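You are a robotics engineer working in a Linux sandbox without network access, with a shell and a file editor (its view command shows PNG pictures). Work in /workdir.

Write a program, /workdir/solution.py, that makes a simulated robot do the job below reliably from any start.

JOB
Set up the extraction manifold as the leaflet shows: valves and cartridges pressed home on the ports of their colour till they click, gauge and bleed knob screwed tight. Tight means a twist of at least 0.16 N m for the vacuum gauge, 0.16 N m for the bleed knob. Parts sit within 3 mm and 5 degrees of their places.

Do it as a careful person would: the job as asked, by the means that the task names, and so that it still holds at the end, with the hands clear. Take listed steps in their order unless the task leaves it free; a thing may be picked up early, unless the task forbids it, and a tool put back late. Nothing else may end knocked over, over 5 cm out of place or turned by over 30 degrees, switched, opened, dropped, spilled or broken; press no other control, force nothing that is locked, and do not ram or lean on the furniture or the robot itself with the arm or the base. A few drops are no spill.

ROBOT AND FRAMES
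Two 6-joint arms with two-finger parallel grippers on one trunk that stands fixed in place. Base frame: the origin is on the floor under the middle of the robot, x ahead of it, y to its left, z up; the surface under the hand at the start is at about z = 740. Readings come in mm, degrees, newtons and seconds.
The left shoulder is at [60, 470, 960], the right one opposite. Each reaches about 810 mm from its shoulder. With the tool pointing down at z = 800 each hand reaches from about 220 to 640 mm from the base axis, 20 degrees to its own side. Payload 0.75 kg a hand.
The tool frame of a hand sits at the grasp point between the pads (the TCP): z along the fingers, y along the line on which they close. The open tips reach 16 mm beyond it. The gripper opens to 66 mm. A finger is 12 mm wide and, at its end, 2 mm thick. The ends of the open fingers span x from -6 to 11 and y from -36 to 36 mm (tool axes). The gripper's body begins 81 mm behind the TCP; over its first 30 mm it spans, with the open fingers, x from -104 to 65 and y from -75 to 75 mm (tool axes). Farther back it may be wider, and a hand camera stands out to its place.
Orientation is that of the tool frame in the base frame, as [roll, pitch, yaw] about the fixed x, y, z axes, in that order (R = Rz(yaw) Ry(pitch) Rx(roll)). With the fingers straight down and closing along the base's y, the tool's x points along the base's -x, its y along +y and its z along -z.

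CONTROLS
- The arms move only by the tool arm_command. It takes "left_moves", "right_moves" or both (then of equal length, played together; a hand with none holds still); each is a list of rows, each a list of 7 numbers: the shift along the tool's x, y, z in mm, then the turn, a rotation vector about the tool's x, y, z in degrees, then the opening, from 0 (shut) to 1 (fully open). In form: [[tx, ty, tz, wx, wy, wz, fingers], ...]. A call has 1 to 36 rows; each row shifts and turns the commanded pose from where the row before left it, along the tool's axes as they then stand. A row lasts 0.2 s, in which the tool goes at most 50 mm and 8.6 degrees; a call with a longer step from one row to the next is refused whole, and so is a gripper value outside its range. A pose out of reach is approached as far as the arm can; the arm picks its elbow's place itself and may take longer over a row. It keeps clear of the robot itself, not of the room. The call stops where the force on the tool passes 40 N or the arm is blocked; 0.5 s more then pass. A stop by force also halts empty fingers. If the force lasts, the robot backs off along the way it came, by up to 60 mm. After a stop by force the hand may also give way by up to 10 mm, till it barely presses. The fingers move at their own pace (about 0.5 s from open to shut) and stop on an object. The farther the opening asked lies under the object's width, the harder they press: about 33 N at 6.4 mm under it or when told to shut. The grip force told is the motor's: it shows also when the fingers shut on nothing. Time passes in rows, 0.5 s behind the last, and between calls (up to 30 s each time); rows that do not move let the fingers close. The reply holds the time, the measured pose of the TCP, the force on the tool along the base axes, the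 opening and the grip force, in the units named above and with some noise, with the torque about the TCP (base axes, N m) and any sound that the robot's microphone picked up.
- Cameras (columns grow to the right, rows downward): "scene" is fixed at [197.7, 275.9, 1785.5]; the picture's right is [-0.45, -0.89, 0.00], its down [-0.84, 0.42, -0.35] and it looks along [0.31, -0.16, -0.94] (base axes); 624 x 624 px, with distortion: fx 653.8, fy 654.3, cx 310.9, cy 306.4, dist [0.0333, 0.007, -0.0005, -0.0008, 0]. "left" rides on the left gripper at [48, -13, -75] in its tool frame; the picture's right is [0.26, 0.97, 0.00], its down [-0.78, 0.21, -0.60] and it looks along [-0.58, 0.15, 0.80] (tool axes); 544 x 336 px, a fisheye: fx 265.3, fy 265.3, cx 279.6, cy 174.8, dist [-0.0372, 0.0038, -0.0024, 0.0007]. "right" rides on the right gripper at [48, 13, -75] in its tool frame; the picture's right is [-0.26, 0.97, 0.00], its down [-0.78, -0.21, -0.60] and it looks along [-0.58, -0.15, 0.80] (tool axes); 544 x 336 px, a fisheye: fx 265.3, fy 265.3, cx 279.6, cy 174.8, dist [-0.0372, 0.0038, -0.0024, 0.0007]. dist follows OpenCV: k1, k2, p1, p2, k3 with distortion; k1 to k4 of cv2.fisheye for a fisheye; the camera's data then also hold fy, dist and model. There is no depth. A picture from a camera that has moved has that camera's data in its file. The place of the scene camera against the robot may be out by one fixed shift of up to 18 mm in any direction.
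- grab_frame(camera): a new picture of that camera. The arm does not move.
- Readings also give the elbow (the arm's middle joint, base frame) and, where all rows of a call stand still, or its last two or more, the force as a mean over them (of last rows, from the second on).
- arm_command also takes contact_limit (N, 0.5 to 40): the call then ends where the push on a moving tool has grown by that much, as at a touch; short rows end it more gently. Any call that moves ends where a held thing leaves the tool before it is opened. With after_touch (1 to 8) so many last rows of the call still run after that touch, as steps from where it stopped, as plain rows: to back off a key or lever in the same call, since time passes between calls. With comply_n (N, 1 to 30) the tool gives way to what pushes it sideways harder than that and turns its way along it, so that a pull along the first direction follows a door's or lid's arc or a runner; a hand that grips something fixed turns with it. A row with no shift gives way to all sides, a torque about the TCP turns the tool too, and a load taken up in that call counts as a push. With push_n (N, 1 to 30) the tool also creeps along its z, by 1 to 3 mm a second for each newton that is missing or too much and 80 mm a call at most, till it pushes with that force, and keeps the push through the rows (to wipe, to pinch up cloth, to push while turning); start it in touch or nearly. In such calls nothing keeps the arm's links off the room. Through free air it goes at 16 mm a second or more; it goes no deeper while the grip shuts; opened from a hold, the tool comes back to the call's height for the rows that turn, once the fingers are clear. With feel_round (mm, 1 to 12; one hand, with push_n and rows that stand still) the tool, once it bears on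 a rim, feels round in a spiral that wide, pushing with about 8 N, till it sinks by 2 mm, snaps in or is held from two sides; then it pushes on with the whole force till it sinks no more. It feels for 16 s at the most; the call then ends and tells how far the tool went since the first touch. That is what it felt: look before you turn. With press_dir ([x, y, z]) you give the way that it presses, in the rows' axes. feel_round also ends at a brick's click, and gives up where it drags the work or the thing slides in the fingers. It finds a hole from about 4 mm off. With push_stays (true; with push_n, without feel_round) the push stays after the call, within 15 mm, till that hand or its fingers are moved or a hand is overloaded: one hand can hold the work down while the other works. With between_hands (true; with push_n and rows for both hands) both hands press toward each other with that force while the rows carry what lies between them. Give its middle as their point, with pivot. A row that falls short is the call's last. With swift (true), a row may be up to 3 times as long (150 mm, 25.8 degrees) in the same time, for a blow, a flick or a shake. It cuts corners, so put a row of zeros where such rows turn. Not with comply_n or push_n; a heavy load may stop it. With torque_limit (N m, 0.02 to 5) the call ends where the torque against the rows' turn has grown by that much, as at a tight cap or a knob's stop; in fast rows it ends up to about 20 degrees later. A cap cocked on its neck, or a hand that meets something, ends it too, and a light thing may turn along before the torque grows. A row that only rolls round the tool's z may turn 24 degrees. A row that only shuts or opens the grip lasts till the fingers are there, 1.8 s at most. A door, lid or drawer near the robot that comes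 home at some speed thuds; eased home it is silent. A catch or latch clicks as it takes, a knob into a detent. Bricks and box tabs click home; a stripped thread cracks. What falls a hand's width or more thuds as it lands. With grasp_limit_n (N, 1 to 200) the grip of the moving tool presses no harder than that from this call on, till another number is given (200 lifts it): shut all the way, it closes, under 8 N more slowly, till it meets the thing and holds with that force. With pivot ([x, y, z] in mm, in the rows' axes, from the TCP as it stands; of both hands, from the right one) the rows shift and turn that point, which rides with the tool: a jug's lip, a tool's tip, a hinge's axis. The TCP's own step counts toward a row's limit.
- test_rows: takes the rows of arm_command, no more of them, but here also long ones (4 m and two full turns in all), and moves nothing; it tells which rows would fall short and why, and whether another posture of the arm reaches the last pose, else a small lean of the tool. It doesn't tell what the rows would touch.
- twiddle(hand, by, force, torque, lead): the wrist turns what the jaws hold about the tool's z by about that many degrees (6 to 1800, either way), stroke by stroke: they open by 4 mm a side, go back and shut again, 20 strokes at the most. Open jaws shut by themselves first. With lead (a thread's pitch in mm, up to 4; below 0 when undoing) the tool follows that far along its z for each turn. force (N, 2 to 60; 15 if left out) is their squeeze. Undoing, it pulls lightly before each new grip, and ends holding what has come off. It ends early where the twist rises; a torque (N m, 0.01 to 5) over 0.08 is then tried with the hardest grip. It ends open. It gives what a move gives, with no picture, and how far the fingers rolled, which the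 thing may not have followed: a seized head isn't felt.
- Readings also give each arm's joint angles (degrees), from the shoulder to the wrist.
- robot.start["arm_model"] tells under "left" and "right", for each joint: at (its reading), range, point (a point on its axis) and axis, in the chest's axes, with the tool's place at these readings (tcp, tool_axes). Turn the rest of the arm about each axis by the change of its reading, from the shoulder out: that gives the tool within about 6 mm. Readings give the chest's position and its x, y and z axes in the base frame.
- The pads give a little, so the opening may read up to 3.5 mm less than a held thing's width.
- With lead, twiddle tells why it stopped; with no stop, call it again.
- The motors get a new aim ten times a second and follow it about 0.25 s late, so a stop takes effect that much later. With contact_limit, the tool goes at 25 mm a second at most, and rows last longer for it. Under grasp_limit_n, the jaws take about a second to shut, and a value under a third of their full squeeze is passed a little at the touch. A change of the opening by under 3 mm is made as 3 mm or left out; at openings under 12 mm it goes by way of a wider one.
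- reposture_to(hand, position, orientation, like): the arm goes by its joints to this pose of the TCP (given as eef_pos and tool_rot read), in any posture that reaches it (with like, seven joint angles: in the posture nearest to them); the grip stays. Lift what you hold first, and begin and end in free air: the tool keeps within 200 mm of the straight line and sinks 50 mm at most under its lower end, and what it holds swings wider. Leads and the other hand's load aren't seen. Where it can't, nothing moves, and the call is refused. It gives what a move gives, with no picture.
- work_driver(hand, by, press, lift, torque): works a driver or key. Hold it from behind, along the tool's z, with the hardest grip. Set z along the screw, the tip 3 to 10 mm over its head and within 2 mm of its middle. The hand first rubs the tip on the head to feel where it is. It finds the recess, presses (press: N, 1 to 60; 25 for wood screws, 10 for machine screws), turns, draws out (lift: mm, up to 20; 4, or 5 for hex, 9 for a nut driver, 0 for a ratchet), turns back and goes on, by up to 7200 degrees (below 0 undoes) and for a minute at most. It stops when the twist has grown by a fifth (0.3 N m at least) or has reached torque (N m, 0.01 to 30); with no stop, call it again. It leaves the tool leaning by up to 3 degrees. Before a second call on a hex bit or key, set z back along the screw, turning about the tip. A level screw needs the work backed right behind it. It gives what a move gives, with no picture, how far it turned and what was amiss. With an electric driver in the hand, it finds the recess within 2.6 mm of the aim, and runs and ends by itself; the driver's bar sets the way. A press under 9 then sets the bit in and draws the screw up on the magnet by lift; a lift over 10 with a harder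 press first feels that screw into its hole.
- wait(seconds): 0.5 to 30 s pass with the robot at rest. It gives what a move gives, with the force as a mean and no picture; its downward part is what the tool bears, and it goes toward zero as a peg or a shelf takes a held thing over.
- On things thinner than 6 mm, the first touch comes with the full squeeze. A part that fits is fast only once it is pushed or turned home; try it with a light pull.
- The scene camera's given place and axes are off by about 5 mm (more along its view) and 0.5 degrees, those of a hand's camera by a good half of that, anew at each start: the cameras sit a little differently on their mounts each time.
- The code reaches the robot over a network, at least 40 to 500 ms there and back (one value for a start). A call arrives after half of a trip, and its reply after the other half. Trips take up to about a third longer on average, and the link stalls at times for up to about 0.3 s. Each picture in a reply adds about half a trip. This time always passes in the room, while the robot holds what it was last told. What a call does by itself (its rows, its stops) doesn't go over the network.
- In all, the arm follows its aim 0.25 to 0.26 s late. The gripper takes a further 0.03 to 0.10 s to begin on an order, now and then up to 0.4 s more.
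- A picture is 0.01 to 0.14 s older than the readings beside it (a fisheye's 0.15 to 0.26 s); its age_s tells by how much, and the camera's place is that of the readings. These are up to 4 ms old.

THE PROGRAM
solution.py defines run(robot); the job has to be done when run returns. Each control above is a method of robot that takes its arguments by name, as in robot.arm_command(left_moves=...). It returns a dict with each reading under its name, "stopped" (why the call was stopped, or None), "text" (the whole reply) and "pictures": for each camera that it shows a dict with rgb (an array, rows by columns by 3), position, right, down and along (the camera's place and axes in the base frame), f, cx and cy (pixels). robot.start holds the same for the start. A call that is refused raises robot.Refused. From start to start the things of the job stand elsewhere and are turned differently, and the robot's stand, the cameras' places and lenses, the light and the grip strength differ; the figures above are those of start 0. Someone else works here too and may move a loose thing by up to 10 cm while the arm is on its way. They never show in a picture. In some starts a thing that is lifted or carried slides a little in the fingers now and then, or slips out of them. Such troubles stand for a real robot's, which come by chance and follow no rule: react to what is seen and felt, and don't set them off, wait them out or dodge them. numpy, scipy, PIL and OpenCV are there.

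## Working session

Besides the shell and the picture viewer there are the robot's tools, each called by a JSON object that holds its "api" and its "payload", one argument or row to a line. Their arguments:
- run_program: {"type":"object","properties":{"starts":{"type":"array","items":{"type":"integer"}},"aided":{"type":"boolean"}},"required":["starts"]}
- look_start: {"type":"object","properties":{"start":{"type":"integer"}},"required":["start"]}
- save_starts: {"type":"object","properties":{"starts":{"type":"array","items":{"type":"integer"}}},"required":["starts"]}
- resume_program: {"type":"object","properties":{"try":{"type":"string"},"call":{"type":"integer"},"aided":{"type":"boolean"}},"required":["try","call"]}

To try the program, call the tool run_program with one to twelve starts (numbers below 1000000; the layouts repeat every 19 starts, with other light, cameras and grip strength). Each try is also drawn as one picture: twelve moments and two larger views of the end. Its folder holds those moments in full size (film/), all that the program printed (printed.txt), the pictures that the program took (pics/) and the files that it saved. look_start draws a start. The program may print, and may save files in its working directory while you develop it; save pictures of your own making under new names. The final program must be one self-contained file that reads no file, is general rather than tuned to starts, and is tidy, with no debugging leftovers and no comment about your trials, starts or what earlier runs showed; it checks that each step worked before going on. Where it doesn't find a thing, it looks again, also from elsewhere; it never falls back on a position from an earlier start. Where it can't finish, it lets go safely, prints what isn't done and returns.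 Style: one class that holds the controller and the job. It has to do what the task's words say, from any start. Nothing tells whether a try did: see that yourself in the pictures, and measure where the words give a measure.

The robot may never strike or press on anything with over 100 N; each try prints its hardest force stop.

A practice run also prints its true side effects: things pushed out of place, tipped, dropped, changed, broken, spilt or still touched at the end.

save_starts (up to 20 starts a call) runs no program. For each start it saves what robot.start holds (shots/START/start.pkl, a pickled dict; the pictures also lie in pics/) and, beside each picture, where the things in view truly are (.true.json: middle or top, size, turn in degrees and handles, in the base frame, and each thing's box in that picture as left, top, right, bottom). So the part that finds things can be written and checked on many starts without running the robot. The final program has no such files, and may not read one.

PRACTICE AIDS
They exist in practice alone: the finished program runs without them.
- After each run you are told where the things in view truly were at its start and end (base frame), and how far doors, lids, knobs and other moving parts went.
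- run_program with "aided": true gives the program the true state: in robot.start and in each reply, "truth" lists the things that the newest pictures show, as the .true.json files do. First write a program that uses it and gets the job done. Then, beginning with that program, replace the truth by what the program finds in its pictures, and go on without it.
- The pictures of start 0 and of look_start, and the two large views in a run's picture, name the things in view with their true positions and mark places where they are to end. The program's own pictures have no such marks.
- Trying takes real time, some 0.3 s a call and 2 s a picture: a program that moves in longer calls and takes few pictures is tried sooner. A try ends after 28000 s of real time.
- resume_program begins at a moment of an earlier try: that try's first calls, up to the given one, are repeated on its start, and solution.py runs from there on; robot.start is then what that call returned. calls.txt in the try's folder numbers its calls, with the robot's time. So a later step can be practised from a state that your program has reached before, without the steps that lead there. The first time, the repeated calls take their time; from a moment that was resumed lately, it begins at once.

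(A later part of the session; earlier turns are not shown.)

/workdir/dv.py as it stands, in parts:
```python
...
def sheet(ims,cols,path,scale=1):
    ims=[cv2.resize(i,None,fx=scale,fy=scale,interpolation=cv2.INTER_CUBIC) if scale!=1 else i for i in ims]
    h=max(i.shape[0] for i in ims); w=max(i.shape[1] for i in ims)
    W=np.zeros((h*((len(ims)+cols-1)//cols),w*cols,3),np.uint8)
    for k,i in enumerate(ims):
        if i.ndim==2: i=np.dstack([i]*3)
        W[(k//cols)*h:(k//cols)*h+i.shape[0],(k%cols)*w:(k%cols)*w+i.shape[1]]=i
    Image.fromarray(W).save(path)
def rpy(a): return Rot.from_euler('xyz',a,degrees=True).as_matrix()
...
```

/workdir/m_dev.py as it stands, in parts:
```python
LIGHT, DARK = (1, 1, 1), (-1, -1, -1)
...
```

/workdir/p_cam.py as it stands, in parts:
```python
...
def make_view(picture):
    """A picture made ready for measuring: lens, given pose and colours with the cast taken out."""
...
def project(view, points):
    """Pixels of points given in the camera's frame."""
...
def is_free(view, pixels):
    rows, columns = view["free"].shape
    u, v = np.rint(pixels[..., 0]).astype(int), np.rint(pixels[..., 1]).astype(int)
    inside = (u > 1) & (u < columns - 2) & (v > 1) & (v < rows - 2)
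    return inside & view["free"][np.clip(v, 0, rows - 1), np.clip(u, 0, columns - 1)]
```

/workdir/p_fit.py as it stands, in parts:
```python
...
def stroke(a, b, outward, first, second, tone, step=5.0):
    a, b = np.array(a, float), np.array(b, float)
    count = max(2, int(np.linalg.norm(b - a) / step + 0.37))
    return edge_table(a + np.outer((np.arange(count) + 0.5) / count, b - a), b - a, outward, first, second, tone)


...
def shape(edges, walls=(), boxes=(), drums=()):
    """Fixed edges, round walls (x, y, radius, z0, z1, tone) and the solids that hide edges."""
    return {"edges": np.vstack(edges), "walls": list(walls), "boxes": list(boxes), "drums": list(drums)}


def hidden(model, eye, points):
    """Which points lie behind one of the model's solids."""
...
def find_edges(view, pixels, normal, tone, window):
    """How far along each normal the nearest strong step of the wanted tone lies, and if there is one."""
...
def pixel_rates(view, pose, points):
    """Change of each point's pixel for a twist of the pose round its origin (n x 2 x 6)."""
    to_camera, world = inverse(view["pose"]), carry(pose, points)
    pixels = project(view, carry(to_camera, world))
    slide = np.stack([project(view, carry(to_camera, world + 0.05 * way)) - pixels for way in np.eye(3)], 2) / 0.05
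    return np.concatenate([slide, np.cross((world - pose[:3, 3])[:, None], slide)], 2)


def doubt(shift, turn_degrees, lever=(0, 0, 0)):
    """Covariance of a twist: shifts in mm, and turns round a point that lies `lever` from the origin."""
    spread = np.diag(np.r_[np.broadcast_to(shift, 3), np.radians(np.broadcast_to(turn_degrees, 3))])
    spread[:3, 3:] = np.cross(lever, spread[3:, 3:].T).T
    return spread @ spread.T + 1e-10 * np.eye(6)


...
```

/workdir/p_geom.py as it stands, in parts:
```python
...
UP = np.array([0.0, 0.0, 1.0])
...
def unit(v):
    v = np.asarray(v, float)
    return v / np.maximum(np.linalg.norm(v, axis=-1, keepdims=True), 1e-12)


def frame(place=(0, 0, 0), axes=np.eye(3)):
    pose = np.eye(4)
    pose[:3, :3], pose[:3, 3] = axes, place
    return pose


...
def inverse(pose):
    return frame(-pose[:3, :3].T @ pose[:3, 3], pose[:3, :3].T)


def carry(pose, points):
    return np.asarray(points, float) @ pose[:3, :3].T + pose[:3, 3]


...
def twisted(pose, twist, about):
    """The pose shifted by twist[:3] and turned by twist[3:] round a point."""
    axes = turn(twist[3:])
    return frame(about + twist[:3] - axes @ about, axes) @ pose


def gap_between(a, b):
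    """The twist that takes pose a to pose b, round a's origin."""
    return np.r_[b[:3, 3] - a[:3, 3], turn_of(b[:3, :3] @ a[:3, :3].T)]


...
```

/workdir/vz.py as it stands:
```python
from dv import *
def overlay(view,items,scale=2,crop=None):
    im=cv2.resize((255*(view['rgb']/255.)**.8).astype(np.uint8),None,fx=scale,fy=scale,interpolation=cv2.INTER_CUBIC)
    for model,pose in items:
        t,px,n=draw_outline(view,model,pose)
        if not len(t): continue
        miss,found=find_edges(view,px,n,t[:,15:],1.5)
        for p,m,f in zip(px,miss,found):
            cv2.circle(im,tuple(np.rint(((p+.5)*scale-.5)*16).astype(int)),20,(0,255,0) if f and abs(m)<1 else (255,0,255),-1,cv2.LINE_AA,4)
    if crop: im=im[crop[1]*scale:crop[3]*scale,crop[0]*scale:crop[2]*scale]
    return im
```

{"api": "run_program", "payload": {
  "starts": [1,2,3,5,8,9,12,16],
  "aided": true
}}

```text
start 1: the program ran to its end; ended at 79 s after 65 calls; force stops 0; side effects: none; picture: runs/005_start1/film.png
truly, at the start (base frame, mm): vial rack middle [465.0, 325.0, 781.0], turned -85.0 degrees; amber vial middle [579.0, 420.0, 782.0], turned -78.0 degrees; amber vial middle [589.0, 375.0, 782.0], turned -78.0 degrees; amber vial middle [599.0, 330.0, 782.0], turned -78.0 degrees; amber vial middle [609.0, 285.0, 782.0], turned -78.0 degrees; manifold lid middle [705.0, 329.0, 760.0], turned -88.0 degrees; flow valve middle [428.0, -243.0, 764.0], turned -103.0 degrees; flow valve middle [449.0, -153.0, 764.0], turned -103.0 degrees; flow valve middle [418.0, -288.0, 764.0], turned -103.0 degrees; flow valve middle [438.0, -198.0, 764.0], turned -103.0 degrees; extraction cartridge middle [487.0, -209.0, 786.0], turned -103.0 degrees; extraction cartridge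 middle [466.0, -299.0, 786.0], turned -103.0 degrees; extraction cartridge middle [497.0, -164.0, 786.0], turned -103.0 degrees; extraction cartridge middle [477.0, -254.0, 786.0], turned -103.0 degrees; vacuum gauge middle [642.0, -139.0, 757.0], turned -61.0 degrees; bleed knob middle [658.0, -334.0, 750.0], turned -119.0 degrees
truly, at the end (base frame, mm): vial rack middle [465.0, 325.0, 781.0], turned -85.0 degrees; amber vial middle [579.0, 420.0, 782.0], turned -78.0 degrees; amber vial middle [589.0, 375.0, 782.0], turned -78.0 degrees; amber vial middle [599.0, 330.0, 782.0], turned -78.0 degrees; amber vial middle [609.0, 285.0, 782.0], turned -78.0 degrees; manifold lid middle [705.0, 329.0, 760.0], turned -88.0 degrees; flow valve middle [428.0, -243.0, 764.0], turned -103.0 degrees; flow valve middle [449.0, -153.0, 764.0], turned -103.0 degrees; flow valve middle [418.0, -288.0, 764.0], turned -103.0 degrees; flow valve middle [438.0, -198.0, 764.0], turned -103.0 degrees; extraction cartridge middle [487.0, -209.0, 786.0], turned -103.0 degrees; extraction cartridge middle [466.0, -299.0, 786.0], turned -103.0 degrees; extraction cartridge middle [497.0, -164.0, 786.0], turned -103.0 degrees; extraction cartridge middle [477.0, -254.0, 786.0], turned -103.0 degrees; vacuum gauge middle [642.0, -139.0, 757.0], turned -61.0 degrees; bleed knob middle [658.0, -334.0, 750.0], turned -119.0 degrees
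 left t 2.9 pos [232.3, 470.1, 1028.9] err [ 2.3  0.1 -1.1] [-0.5  0.  -0.2] F [5.6, 0.4, 1.5] [0.06, -0.23, 0.06] q [-0.6, -35.9, 0.0, 127.7, 0.5, 88.2, -0.8] gap 66.0 None []
 right t 5.2 pos [235.3, -467.4, 1030.8] err [5.3 2.6 0.8] [ 0.5 -0.2  0.2] F [5.8, 0.7, 4.1] [-0.07, -0.18, 0.0] q [0.4, -35.4, 0.0, 127.0, 0.5, 88.2, 0.1] gap 66.0 None []

start 2: the program ran to its end; ended at 75 s after 65 calls; force stops 0; side effects: none; picture: runs/005_start2/film.png
truly, at the start (base frame, mm): vial rack middle [387.0, 349.0, 781.0], turned -70.0 degrees; amber vial middle [500.0, 450.0, 782.0], turned -73.0 degrees; amber vial middle [513.0, 406.0, 782.0], turned -73.0 degrees; amber vial middle [527.0, 362.0, 782.0], turned -73.0 degrees; amber vial middle [540.0, 318.0, 782.0], turned -73.0 degrees; manifold lid middle [757.0, 340.0, 760.0], turned -67.0 degrees; flow valve middle [413.0, -241.0, 764.0], turned -75.0 degrees; flow valve middle [390.0, -153.0, 764.0], turned -75.0 degrees; flow valve middle [425.0, -286.0, 764.0], turned -75.0 degrees; flow valve middle [402.0, -197.0, 764.0], turned -75.0 degrees; extraction cartridge middle [450.0, -184.0, 786.0], turned -75.0 degrees; extraction cartridge middle [473.0, -273.0, 786.0], turned -75.0 degrees; extraction cartridge middle [438.0, -140.0, 786.0], turned -75.0 degrees; extraction cartridge middle [462.0, -229.0, 786.0], turned -75.0 degrees; vacuum gauge middle [575.0, -218.0, 757.0], turned -96.0 degrees; bleed knob middle [655.0, -328.0, 750.0], turned -54.0 degrees
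truly, at the end (base frame, mm): vial rack middle [387.0, 349.0, 781.0], turned -70.0 degrees; amber vial middle [500.0, 450.0, 782.0], turned -73.0 degrees; amber vial middle [513.0, 406.0, 782.0], turned -73.0 degrees; amber vial middle [527.0, 362.0, 782.0], turned -73.0 degrees; amber vial middle [540.0, 318.0, 782.0], turned -73.0 degrees; manifold lid middle [757.0, 340.0, 760.0], turned -67.0 degrees; flow valve middle [413.0, -241.0, 764.0], turned -75.0 degrees; flow valve middle [390.0, -153.0, 764.0], turned -75.0 degrees; flow valve middle [425.0, -286.0, 764.0], turned -75.0 degrees; flow valve middle [402.0, -197.0, 764.0], turned -75.0 degrees; extraction cartridge middle [450.0, -184.0, 786.0], turned -75.0 degrees; extraction cartridge middle [473.0, -273.0, 786.0], turned -75.0 degrees; extraction cartridge middle [438.0, -140.0, 786.0], turned -75.0 degrees; extraction cartridge middle [462.0, -229.0, 786.0], turned -75.0 degrees; vacuum gauge middle [575.0, -218.0, 757.0], turned -96.0 degrees; bleed knob middle [655.0, -328.0, 750.0], turned -54.0 degrees
 left t 2.7 pos [229.6, 469.7, 1029.4] err [-0.4 -0.3 -0.6] [-0.6 -0.2 -0. ] F [6.3, -0.6, 2.6] [0.1, -0.24, 0.0] q [-0.6, -36.6, 0.0, 127.9, 0.6, 88.5, -0.7] gap 66.0 None []
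 right t 5.4 pos [230.4, -467.7, 1030.0] err [0.4 2.3 0. ] [0.8 0.5 0.4] F [5.6, -0.7, 4.7] [-0.01, 0.19, -0.02] q [-0.1, -35.9, 0.0, 127.5, 0.8, 88.9, -0.5] gap 66.0 None []

start 3: the program ran to its end; ended at 66 s after 65 calls; force stops 0; side effects: none; picture: runs/005_start3/film.png
truly, at the start (base frame, mm): vial rack middle [410.0, 281.0, 781.0], turned -86.0 degrees; amber vial middle [528.0, 375.0, 782.0], turned -83.0 degrees; amber vial middle [534.0, 330.0, 782.0], turned -83.0 degrees; amber vial middle [539.0, 284.0, 782.0], turned -83.0 degrees; amber vial middle [545.0, 238.0, 782.0], turned -83.0 degrees; manifold lid middle [766.0, 358.0, 760.0], turned -106.0 degrees; flow valve middle [434.0, -304.0, 765.0], turned -64.0 degrees; flow valve middle [394.0, -221.0, 764.0], turned -64.0 degrees; flow valve middle [453.0, -345.0, 765.0], turned -64.0 degrees; flow valve middle [414.0, -262.0, 764.0], turned -64.0 degrees; extraction cartridge middle [459.0, -241.0, 786.0], turned -64.0 degrees; extraction cartridge middle [499.0, -324.0, 787.0], turned -64.0 degrees; extraction cartridge middle [439.0, -199.0, 786.0], turned -64.0 degrees; extraction cartridge middle [479.0, -282.0, 786.0], turned -64.0 degrees; vacuum gauge middle [604.0, -184.0, 757.0], turned -118.0 degrees; bleed knob middle [586.0, -291.0, 750.0], turned -71.0 degrees
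truly, at the end (base frame, mm): vial rack middle [410.0, 281.0, 781.0], turned -86.0 degrees; amber vial middle [528.0, 375.0, 782.0], turned -83.0 degrees; amber vial middle [534.0, 330.0, 782.0], turned -83.0 degrees; amber vial middle [539.0, 284.0, 782.0], turned -83.0 degrees; amber vial middle [545.0, 238.0, 782.0], turned -83.0 degrees; manifold lid middle [766.0, 358.0, 760.0], turned -106.0 degrees; flow valve middle [434.0, -304.0, 765.0], turned -64.0 degrees; flow valve middle [394.0, -221.0, 764.0], turned -64.0 degrees; flow valve middle [453.0, -345.0, 765.0], turned -64.0 degrees; flow valve middle [414.0, -262.0, 764.0], turned -64.0 degrees; extraction cartridge middle [459.0, -241.0, 786.0], turned -64.0 degrees; extraction cartridge middle [499.0, -324.0, 787.0], turned -64.0 degrees; extraction cartridge middle [439.0, -199.0, 786.0], turned -64.0 degrees; extraction cartridge middle [479.0, -282.0, 786.0], turned -64.0 degrees; vacuum gauge middle [604.0, -184.0, 757.0], turned -118.0 degrees; bleed knob middle [586.0, -291.0, 750.0], turned -71.0 degrees
 left t 3.0 pos [232.4, 471.4, 1028.2] err [ 2.4  1.4 -1.8] [-1. -0.  0.] F [7.4, 1.1, 2.9] [0.06, -0.21, 0.05] q [-1.7, -35.8, 0.0, 127.7, 1.0, 88.1, -1.8] gap 66.0 None []
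 right t 5.6 pos [230.6, -467.7, 1029.8] err [ 0.6  2.3 -0.2] [0.6 0.2 0.2] F [6.8, 0.4, 2.5] [-0.03, 0.2, -0.02] q [0.1, -36.1, 0.0, 127.6, 0.6, 88.8, -0.2] gap 66.0 None []

start 5: the program ran to its end; ended at 75 s after 65 calls; force stops 0; side effects: none; picture: runs/005_start5/film.png
truly, at the start (base frame, mm): vial rack middle [376.0, 242.0, 781.0], turned -112.0 degrees; amber vial middle [520.0, 405.0, 782.0], turned -58.0 degrees; amber vial middle [545.0, 366.0, 782.0], turned -58.0 degrees; amber vial middle [570.0, 327.0, 782.0], turned -58.0 degrees; amber vial middle [594.0, 288.0, 782.0], turned -58.0 degrees; manifold lid middle [756.0, 358.0, 760.0], turned -109.0 degrees; flow valve middle [393.0, -266.0, 764.0], turned -76.0 degrees; flow valve middle [370.0, -176.0, 764.0], turned -76.0 degrees; flow valve middle [404.0, -310.0, 764.0], turned -76.0 degrees; flow valve middle [381.0, -221.0, 764.0], turned -76.0 degrees; extraction cartridge middle [430.0, -209.0, 786.0], turned -76.0 degrees; extraction cartridge middle [452.0, -298.0, 786.0], turned -76.0 degrees; extraction cartridge middle [419.0, -164.0, 786.0], turned -76.0 degrees; extraction cartridge middle [441.0, -254.0, 786.0], turned -76.0 degrees; vacuum gauge middle [531.0, -184.0, 757.0], turned -109.0 degrees; bleed knob middle [583.0, -301.0, 750.0], turned -120.0 degrees
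truly, at the end (base frame, mm): vial rack middle [376.0, 242.0, 781.0], turned -112.0 degrees; amber vial middle [520.0, 405.0, 782.0], turned -58.0 degrees; amber vial middle [545.0, 366.0, 782.0], turned -58.0 degrees; amber vial middle [570.0, 327.0, 782.0], turned -58.0 degrees; amber vial middle [594.0, 288.0, 782.0], turned -58.0 degrees; manifold lid middle [756.0, 358.0, 760.0], turned -109.0 degrees; flow valve middle [393.0, -266.0, 764.0], turned -76.0 degrees; flow valve middle [370.0, -176.0, 764.0], turned -76.0 degrees; flow valve middle [404.0, -310.0, 764.0], turned -76.0 degrees; flow valve middle [381.0, -221.0, 764.0], turned -76.0 degrees; extraction cartridge middle [430.0, -209.0, 786.0], turned -76.0 degrees; extraction cartridge middle [452.0, -298.0, 786.0], turned -76.0 degrees; extraction cartridge middle [419.0, -164.0, 786.0], turned -76.0 degrees; extraction cartridge middle [441.0, -254.0, 786.0], turned -76.0 degrees; vacuum gauge middle [531.0, -184.0, 757.0], turned -109.0 degrees; bleed knob middle [583.0, -301.0, 750.0], turned -120.0 degrees
 left t 2.8 pos [231.9, 467.5, 1027.5] err [ 1.9 -2.5 -2.5] [-0.9  0.6 -0.1] F [6.5, -0.4, 3.1] [0.05, 0.19, 0.05] q [-0.3, -35.5, 0.0, 127.8, 0.9, 88.4, -0.5] gap 66.0 None []
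 right t 5.5 pos [233.6, -469.1, 1032.3] err [3.6 0.9 2.3] [0.8 0.1 0.3] F [6.4, 0.2, 3.7] [-0.03, -0.15, -0.03] q [-0.7, -35.5, 0.0, 126.8, 0.8, 88.8, -1.0] gap 66.0 None []

start 8: the program ran to its end; ended at 70 s after 65 calls; force stops 0; side effects: none; picture: runs/005_start8/film.png
truly, at the start (base frame, mm): vial rack middle [491.0, 376.0, 781.0], turned -76.0 degrees; amber vial middle [605.0, 411.0, 782.0], turned -94.0 degrees; amber vial middle [602.0, 365.0, 782.0], turned -94.0 degrees; amber vial middle [599.0, 319.0, 782.0], turned -94.0 degrees; amber vial middle [596.0, 273.0, 782.0], turned -94.0 degrees; manifold lid middle [755.0, 334.0, 760.0], turned -94.0 degrees; flow valve middle [441.0, -300.0, 765.0], turned -66.0 degrees; flow valve middle [403.0, -217.0, 764.0], turned -66.0 degrees; flow valve middle [460.0, -342.0, 765.0], turned -66.0 degrees; flow valve middle [422.0, -259.0, 764.0], turned -66.0 degrees; extraction cartridge middle [467.0, -238.0, 786.0], turned -66.0 degrees; extraction cartridge middle [505.0, -322.0, 787.0], turned -66.0 degrees; extraction cartridge middle [448.0, -196.0, 786.0], turned -66.0 degrees; extraction cartridge middle [486.0, -280.0, 786.0], turned -66.0 degrees; vacuum gauge middle [598.0, -237.0, 757.0], turned -98.0 degrees; bleed knob middle [582.0, -331.0, 750.0], turned -69.0 degrees
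truly, at the end (base frame, mm): vial rack middle [491.0, 376.0, 781.0], turned -76.0 degrees; amber vial middle [605.0, 411.0, 782.0], turned -94.0 degrees; amber vial middle [602.0, 365.0, 782.0], turned -94.0 degrees; amber vial middle [599.0, 319.0, 782.0], turned -94.0 degrees; amber vial middle [596.0, 273.0, 782.0], turned -94.0 degrees; manifold lid middle [755.0, 334.0, 760.0], turned -94.0 degrees; flow valve middle [441.0, -300.0, 765.0], turned -66.0 degrees; flow valve middle [460.0, -342.0, 765.0], turned -66.0 degrees; flow valve middle [422.0, -259.0, 764.0], turned -66.0 degrees; extraction cartridge middle [467.0, -238.0, 786.0], turned -66.0 degrees; extraction cartridge middle [505.0, -322.0, 787.0], turned -66.0 degrees; extraction cartridge middle [486.0, -280.0, 786.0], turned -66.0 degrees; vacuum gauge middle [598.0, -237.0, 757.0], turned -98.0 degrees; bleed knob middle [582.0, -331.0, 750.0], turned -69.0 degrees; conductivity probe middle [515.0, -485.0, 787.0], turned -90.0 degrees; cartridge block middle [454.0, -269.0, 749.0], turned -66.0 degrees
 left t 2.8 pos [231.3, 468.9, 1029.9] err [ 1.3 -1.1 -0.1] [-0.6 -0.3 -0. ] F [7.1, -0.1, 3.2] [0.06, -0.22, 0.02] q [-0.3, -36.3, 0.0, 127.7, 0.6, 88.4, -0.4] gap 65.9 None []
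 right t 5.5 pos [233.1, -468.0, 1029.1] err [ 3.1  2.  -0.9] [0.4 0.  0.1] F [5.6, 0.8, 1.7] [-0.05, -0.18, 0.0] q [0.2, -35.7, 0.0, 127.5, 0.4, 88.2, 0.0] gap 65.9 None []

start 9: the program ran to its end; ended at 77 s after 65 calls; force stops 0; side effects: none; picture: runs/005_start9/film.png
truly, at the start (base frame, mm): vial rack middle [459.0, 331.0, 781.0], turned -81.0 degrees; amber vial middle [622.0, 314.0, 782.0], turned -89.0 degrees; amber vial middle [622.0, 268.0, 782.0], turned -89.0 degrees; amber vial middle [623.0, 222.0, 782.0], turned -89.0 degrees; amber vial middle [624.0, 176.0, 782.0], turned -89.0 degrees; manifold lid middle [738.0, 356.0, 760.0], turned -81.0 degrees; flow valve middle [391.0, -257.0, 764.0], turned -76.0 degrees; flow valve middle [368.0, -168.0, 764.0], turned -76.0 degrees; flow valve middle [402.0, -302.0, 764.0], turned -76.0 degrees; flow valve middle [379.0, -213.0, 764.0], turned -76.0 degrees; extraction cartridge middle [428.0, -200.0, 786.0], turned -76.0 degrees; extraction cartridge middle [451.0, -290.0, 786.0], turned -76.0 degrees; extraction cartridge middle [417.0, -156.0, 786.0], turned -76.0 degrees; extraction cartridge middle [439.0, -245.0, 786.0], turned -76.0 degrees; vacuum gauge middle [645.0, -214.0, 757.0], turned -123.0 degrees; bleed knob middle [542.0, -252.0, 750.0], turned -110.0 degrees
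truly, at the end (base frame, mm): vial rack middle [459.0, 331.0, 781.0], turned -81.0 degrees; amber vial middle [622.0, 314.0, 782.0], turned -89.0 degrees; amber vial middle [622.0, 268.0, 782.0], turned -89.0 degrees; amber vial middle [623.0, 222.0, 782.0], turned -89.0 degrees; amber vial middle [624.0, 176.0, 782.0], turned -89.0 degrees; manifold lid middle [738.0, 356.0, 760.0], turned -81.0 degrees; flow valve middle [391.0, -257.0, 764.0], turned -76.0 degrees; flow valve middle [368.0, -168.0, 764.0], turned -76.0 degrees; flow valve middle [402.0, -302.0, 764.0], turned -76.0 degrees; flow valve middle [379.0, -213.0, 764.0], turned -76.0 degrees; extraction cartridge middle [428.0, -200.0, 786.0], turned -76.0 degrees; extraction cartridge middle [451.0, -290.0, 786.0], turned -76.0 degrees; extraction cartridge middle [417.0, -156.0, 786.0], turned -76.0 degrees; extraction cartridge middle [439.0, -245.0, 786.0], turned -76.0 degrees; vacuum gauge middle [645.0, -214.0, 757.0], turned -123.0 degrees; bleed knob middle [542.0, -252.0, 750.0], turned -110.0 degrees
 left t 2.3 pos [233.0, 471.2, 1032.0] err [3.  1.2 2. ] [0.4 0.  0.2] F [7.1, -0.3, 2.7] [-0.04, -0.25, -0.03] q [0.1, -35.8, 0.0, 127.0, -0.4, 88.8, 0.2] gap 66.0 None []
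 right t 4.6 pos [231.7, -468.9, 1030.8] err [1.7 1.1 0.8] [0.2 0.  0.1] F [6.7, 1.1, 2.8] [-0.04, -0.2, -0.05] q [0.1, -36.0, 0.0, 127.3, 0.2, 88.7, 0.0] gap 66.0 None []

start 12: the program ran to its end; ended at 65 s after 65 calls; force stops 0; side effects: none; picture: runs/005_start12/film.png
truly, at the start (base frame, mm): vial rack middle [391.0, 277.0, 781.0], turned -92.0 degrees; amber vial middle [502.0, 415.0, 782.0], turned -80.0 degrees; amber vial middle [510.0, 370.0, 782.0], turned -80.0 degrees; amber vial middle [518.0, 324.0, 782.0], turned -80.0 degrees; amber vial middle [527.0, 279.0, 782.0], turned -80.0 degrees; manifold lid middle [704.0, 368.0, 760.0], turned -79.0 degrees; flow valve middle [360.0, -230.0, 764.0], turned -93.0 degrees; flow valve middle [365.0, -138.0, 764.0], turned -93.0 degrees; flow valve middle [357.0, -276.0, 764.0], turned -93.0 degrees; flow valve middle [362.0, -184.0, 764.0], turned -93.0 degrees; extraction cartridge middle [412.0, -186.0, 786.0], turned -93.0 degrees; extraction cartridge middle [407.0, -278.0, 786.0], turned -93.0 degrees; extraction cartridge middle [415.0, -141.0, 786.0], turned -93.0 degrees; extraction cartridge middle [409.0, -232.0, 786.0], turned -93.0 degrees; vacuum gauge middle [584.0, -165.0, 757.0], turned -100.0 degrees; bleed knob middle [685.0, -216.0, 750.0], turned -121.0 degrees
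truly, at the end (base frame, mm): vial rack middle [416.0, 336.0, 781.0], turned -92.0 degrees; amber vial middle [502.0, 415.0, 782.0], turned -80.0 degrees; amber vial middle [510.0, 370.0, 782.0], turned -80.0 degrees; amber vial middle [518.0, 324.0, 782.0], turned -80.0 degrees; amber vial middle [527.0, 279.0, 782.0], turned -80.0 degrees; manifold lid middle [704.0, 368.0, 760.0], turned -79.0 degrees; flow valve middle [360.0, -230.0, 764.0], turned -93.0 degrees; flow valve middle [365.0, -138.0, 764.0], turned -93.0 degrees; flow valve middle [357.0, -276.0, 764.0], turned -93.0 degrees; flow valve middle [362.0, -184.0, 764.0], turned -93.0 degrees; extraction cartridge middle [412.0, -186.0, 786.0], turned -93.0 degrees; extraction cartridge middle [407.0, -278.0, 786.0], turned -93.0 degrees; extraction cartridge middle [415.0, -141.0, 786.0], turned -93.0 degrees; extraction cartridge middle [409.0, -232.0, 786.0], turned -93.0 degrees; vacuum gauge middle [584.0, -165.0, 757.0], turned -100.0 degrees; bleed knob middle [685.0, -216.0, 750.0], turned -121.0 degrees
 left t 2.8 pos [232.9, 468.4, 1029.8] err [ 2.9 -1.6 -0.2] [-0.5 -0.1 -0. ] F [6.4, -0.1, 1.9] [0.03, -0.24, -0.01] q [0.0, -35.8, 0.0, 127.5, 0.5, 88.3, -0.1] gap 66.0 None []
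 right t 5.4 pos [232.9, -468.6, 1029.7] err [ 2.9  1.4 -0.3] [ 0.5 -0.1  0.1] F [7.2, 1.0, 3.9] [-0.09, -0.18, -0.03] q [0.0, -35.8, 0.0, 127.5, 0.5, 88.3, -0.2] gap 66.0 None []

start 16: the program ran to its end; ended at 69 s after 65 calls; force stops 0; side effects: none; picture: runs/005_start16/film.png
truly, at the start (base frame, mm): vial rack middle [405.0, 221.0, 781.0], turned -105.0 degrees; amber vial middle [573.0, 462.0, 782.0], turned -98.0 degrees; amber vial middle [567.0, 416.0, 782.0], turned -98.0 degrees; amber vial middle [561.0, 371.0, 782.0], turned -98.0 degrees; amber vial middle [555.0, 325.0, 782.0], turned -98.0 degrees; manifold lid middle [724.0, 373.0, 760.0], turned -90.0 degrees; flow valve middle [384.0, -235.0, 764.0], turned -121.0 degrees; flow valve middle [430.0, -155.0, 764.0], turned -121.0 degrees; flow valve middle [360.0, -274.0, 764.0], turned -121.0 degrees; flow valve middle [407.0, -195.0, 764.0], turned -121.0 degrees; extraction cartridge middle [450.0, -221.0, 786.0], turned -121.0 degrees; extraction cartridge middle [403.0, -300.0, 786.0], turned -121.0 degrees; extraction cartridge middle [473.0, -181.0, 786.0], turned -121.0 degrees; extraction cartridge middle [427.0, -260.0, 786.0], turned -121.0 degrees; vacuum gauge middle [592.0, -219.0, 757.0], turned -123.0 degrees; bleed knob middle [678.0, -296.0, 750.0], turned -93.0 degrees
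truly, at the end (base frame, mm): vial rack middle [405.0, 221.0, 781.0], turned -105.0 degrees; amber vial middle [573.0, 462.0, 782.0], turned -98.0 degrees; amber vial middle [567.0, 416.0, 782.0], turned -98.0 degrees; amber vial middle [561.0, 371.0, 782.0], turned -98.0 degrees; amber vial middle [555.0, 325.0, 782.0], turned -98.0 degrees; manifold lid middle [724.0, 373.0, 760.0], turned -90.0 degrees; flow valve middle [384.0, -235.0, 764.0], turned -121.0 degrees; flow valve middle [430.0, -155.0, 764.0], turned -121.0 degrees; flow valve middle [360.0, -274.0, 764.0], turned -121.0 degrees; flow valve middle [407.0, -195.0, 764.0], turned -121.0 degrees; extraction cartridge middle [450.0, -221.0, 786.0], turned -121.0 degrees; extraction cartridge middle [403.0, -300.0, 786.0], turned -121.0 degrees; extraction cartridge middle [473.0, -181.0, 786.0], turned -121.0 degrees; extraction cartridge middle [427.0, -260.0, 786.0], turned -121.0 degrees; vacuum gauge middle [592.0, -219.0, 757.0], turned -123.0 degrees; bleed knob middle [678.0, -296.0, 750.0], turned -93.0 degrees
 left t 2.6 pos [232.4, 468.6, 1029.4] err [ 2.4 -1.4 -0.6] [-0.7  0.  -0.3] F [5.5, -0.2, 2.1] [0.05, -0.28, 0.01] q [-0.4, -35.9, 0.0, 127.5, 0.7, 88.4, -0.8] gap 66.0 None []
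 right t 5.2 pos [230.3, -468.8, 1029.9] err [ 0.3  1.2 -0.1] [ 0.5  0.5 -0.1] F [5.6, 0.2, 4.6] [-0.07, 0.24, -0.03] q [-0.2, -35.9, 0.0, 127.5, 0.5, 88.9, -0.2] gap 66.0 None []
```

```bash
cd /workdir; cat > ba.py <<'EOF'
exec(open('p_geom.py').read()+open('p_cam.py').read()+open('p_fit.py').read()+open('m_dev.py').read()+open('vz.py').read())
def all_edges(model,eye):
    parts=[model['edges']]
    for x,y,radius,z0,z1,tone in model['walls']:
        off=eye[:2]-[x,y]; distance=np.linalg.norm(off)
        if distance>1.6*radius:
            for sign in(1,-1):
                a=np.arctan2(off[1],off[0])+sign*np.arccos(radius/distance); out=np.array([np.cos(a),np.sin(a),0])
                foot,face=out*radius+[x,y,0],np.append(unit(off),0)
                parts.append(stroke(foot+UP*z0,foot+UP*z1,out,face,face,tone,2.5))
    return np.vstack(parts)
def terms(view,models,pose,window,eps=1e-3):
    """models[0] nominal, others perturbed by eps; returns miss, weight, d/dobjtwist, d/dgeom"""
    tc=inverse(view['pose'])@pose; eye=inverse(tc)[:3,3]
    t=all_edges(models[0],eye); te=unit(eye-t[:,:3])
    k=((te*t[:,9:12]).sum(1)>.02)&((te*t[:,12:15]).sum(1)>.02)&~hidden(models[0],eye,t[:,:3])
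    px,al,ou=(project(view,carry(tc,t[:,:3]+.2*w)) for w in(0,t[:,3:6],t[:,6:9]))
    n=unit((al-px)[:,::-1]*[1,-1]); n*=np.sign((n*(ou-px)).sum(1))[:,None]
    k&=is_free(view,px)
    if k.sum()<5: return None
    miss,found=find_edges(view,px[k],n[k],t[k,15:],window)
    J=np.einsum('nk,nkj->nj',n[k],pixel_rates(view,pose,t[k,:3]))
    Jg=np.zeros((k.sum(),len(models)-1))
    for i,m in enumerate(models[1:]):
        if m is None: continue
        t2=all_edges(m,eye)
        if len(t2)==len(t): Jg[:,i]=((project(view,carry(tc,t2[k,:3]))-px[k])*n[k]).sum(1)/eps
    w=found/(1+(miss/max(window/2.5,.6))**2)**2
    return miss,w,J,Jg,(found&(np.abs(miss)<1)).mean()
def adj(a,b):
    """twist about a -> twist about b"""
    M=np.eye(6); M[:3,3:]=np.cross(np.eye(3),b-a).T; return M
def rpyT(r,h): return frame(r[h+'_eef_pos'],rpy(r[h+'_tool_rot']))
def finger_m(g,gap):
    e=[]
    for s in(1,-1):
        P=lambda x,y,z: np.array([x,s*(gap/2+y),z])
        A=P(g['ax'],g['ay'],g['tipz']); B=P(g['bx'],g['ay'],g['tipz']); any_=np.array([1,0,-1.])
        inn=np.array([0,-s,0.1])
        e.append(stroke(A,B,[0,-s,1],inn,inn,DARK,1.5))
        e.append(stroke(P(g['b1x'],g['b1y'],14),P(g['b2x'],g['b2y'],-36),[-1,-s,0],inn,inn,DARK,2.5))
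        e.append(stroke(P(g['a1x'],g['a1y'],15),P(g['a2x'],g['a2y'],-14),[1,s,1],any_,any_,DARK,2.))
    return shape(e)
EOF
cat > t3.py <<'EOF'
exec(open('ba.py').read())
g=dict(ax=8.7,bx=.5,ay=0,tipz=17.8,b1x=-1,b1y=.4,b2x=-21,b2y=5.5,a1x=9.2,a1y=2,a2x=15,a2y=13)
groups=[]
for s in(1,2,3,5,8,9,12,16):
    L=pickle.load(open(f'runs/005_start{s}/log.pkl','rb'))
    for h in('left','right'):
        vs=[]
        for l in L:
            if l.get('cam')==h and l['tag'] in('g','back'):
                v=make_view(l['pic']); m=inverse(rpyT(l['r'],h))@v['pose']; vs.append((v,l['r'][h+'_finger_gap']))
        groups.append(dict(s=s,h=h,vs=vs,given=m,mount=m.copy()))
keys=list(g); g0=dict(g)
for win in(8,8,6,5,4,3,3,2,2,1.5,1.5):
    n=len(keys)+6*len(groups); H=np.zeros((n,n)); b=np.zeros(n); sh=[]
    for i,k in enumerate(keys): H[i,i]+=1/9; b[i]+=(g0[k]-g[k])/9
    for j,G_ in enumerate(groups):
        sl=np.arange(len(keys)+6*j,len(keys)+6*j+6); Pi=np.linalg.inv(doubt(1.5,.25))*10
        H[np.ix_(sl,sl)]+=Pi; b[sl]+=Pi@gap_between(G_['mount'],G_['given'])
        for v,gap in G_['vs']:
            v['pose']=G_['mount']
            ms=[finger_m(g,gap)]+[finger_m({**g,k:g[k]+1e-3},gap) for k in keys]
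            miss,w,J,Jg,s_=terms(v,ms,np.eye(4),win); sh.append(s_)
            A=np.hstack([Jg,-J@adj(G_['mount'][:3,3],np.zeros(3))]); ix=np.r_[np.arange(len(keys)),sl]
            H[np.ix_(ix,ix)]+=A.T@(A*w[:,None]); b[ix]+=A.T@(w*miss)
    d=np.linalg.solve(H,b)
    for i,k in enumerate(keys): g[k]+=d[i]
    for j,G_ in enumerate(groups): G_['mount']=twisted(G_['mount'],d[len(keys)+6*j:][:6],G_['mount'][:3,3])
print(np.mean(sh),{k:round(float(v),2) for k,v in g.items()})
for G_ in groups:
    d=gap_between(G_['given'],G_['mount']); print(G_['s'],G_['h'],G_['given'][:3,3],G_['mount'][:3,3],d[:3],np.degrees(d[3:]))
pickle.dump({(G_['s'],G_['h']):G_['mount'] for G_ in groups},open('mounts.pkl','wb'))
ims=[]
for G_ in groups[:2]:
    for v,gap in G_['vs'][:2]: v['pose']=G_['mount']; ims.append(overlay(v,[(finger_m(g,gap),np.eye(4))],2,(100,60,480,300)))
sheet(ims,2,'v/a.png')
EOF
python3 t3.py
```

```text
0.7456026829200413 {'ax': 8.69, 'bx': 0.49, 'ay': 0.14, 'tipz': 17.55, 'b1x': -2.54, 'b1y': 0.38, 'b2x': -20.02, 'b2y': 5.12, 'a1x': 9.02, 'a1y': 2.75, 'a2x': 14.89, 'a2y': 15.17}
1 left [ 48.45 -12.84 -72.59] [ 47.99 -13.4  -72.54] [-0.46 -0.56  0.05] [ 0.03 -0.01  0.02]
1 right [ 48.68  12.41 -74.51] [ 48.52  13.11 -75.8 ] [-0.16  0.71 -1.29] [-0.08 -0.06  0.09]
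2 left [ 49.12 -13.62 -74.16] [ 47.49 -12.66 -74.01] [-1.63  0.96  0.15] [-0.09 -0.06  0.08]
2 right [ 48.6   12.91 -74.47] [ 51.01  13.44 -76.3 ] [ 2.42  0.53 -1.83] [-0.    0.04  0.07]
3 left [ 47.46 -11.9  -73.6 ] [ 50.56 -13.09 -73.11] [ 3.1  -1.18  0.49] [-0.07  0.12  0.14]
3 right [ 48.04  12.39 -74.59] [ 48.17  14.29 -74.46] [0.14 1.9  0.13] [-0.04  0.01 -0.13]
5 left [ 49.2  -11.46 -73.52] [ 49.6  -11.07 -73.7 ] [ 0.39  0.38 -0.19] [-0.04  0.01  0.07]
5 right [ 47.49  12.9  -73.66] [ 45.65  12.78 -73.62] [-1.84 -0.12  0.05] [ 0.01 -0.06 -0.01]
8 left [ 49.52 -13.81 -73.64] [ 49.01 -12.23 -75.91] [-0.51  1.58 -2.28] [-0.12 -0.07 -0.03]
8 right [ 48.45  13.61 -74.58] [ 49.61  13.38 -75.42] [ 1.15 -0.23 -0.83] [-0.01 -0.01  0.02]
9 left [ 49.89 -11.89 -73.86] [ 48.38 -10.73 -75.84] [-1.51  1.16 -1.98] [-0.08 -0.12  0.05]
9 right [ 47.75  13.29 -74.46] [ 47.1   12.83 -72.43] [-0.65 -0.46  2.02] [-0.    0.03  0.01]
12 left [ 47.3  -13.   -73.05] [ 49.42 -13.28 -72.06] [ 2.13 -0.28  0.99] [-0.09  0.11  0.14]
12 right [ 48.49  12.41 -74.59] [ 47.18  12.89 -72.63] [-1.3   0.49  1.95] [-0.05  0.02 -0.  ]
16 left [ 48.03 -13.53 -73.68] [ 47.83 -13.84 -72.75] [-0.2  -0.31  0.93] [0.02 0.02 0.  ]
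16 right [ 49.06  12.97 -74.86] [ 48.01  12.51 -73.25] [-1.05 -0.46  1.61] [-0.01  0.02  0.  ]
```

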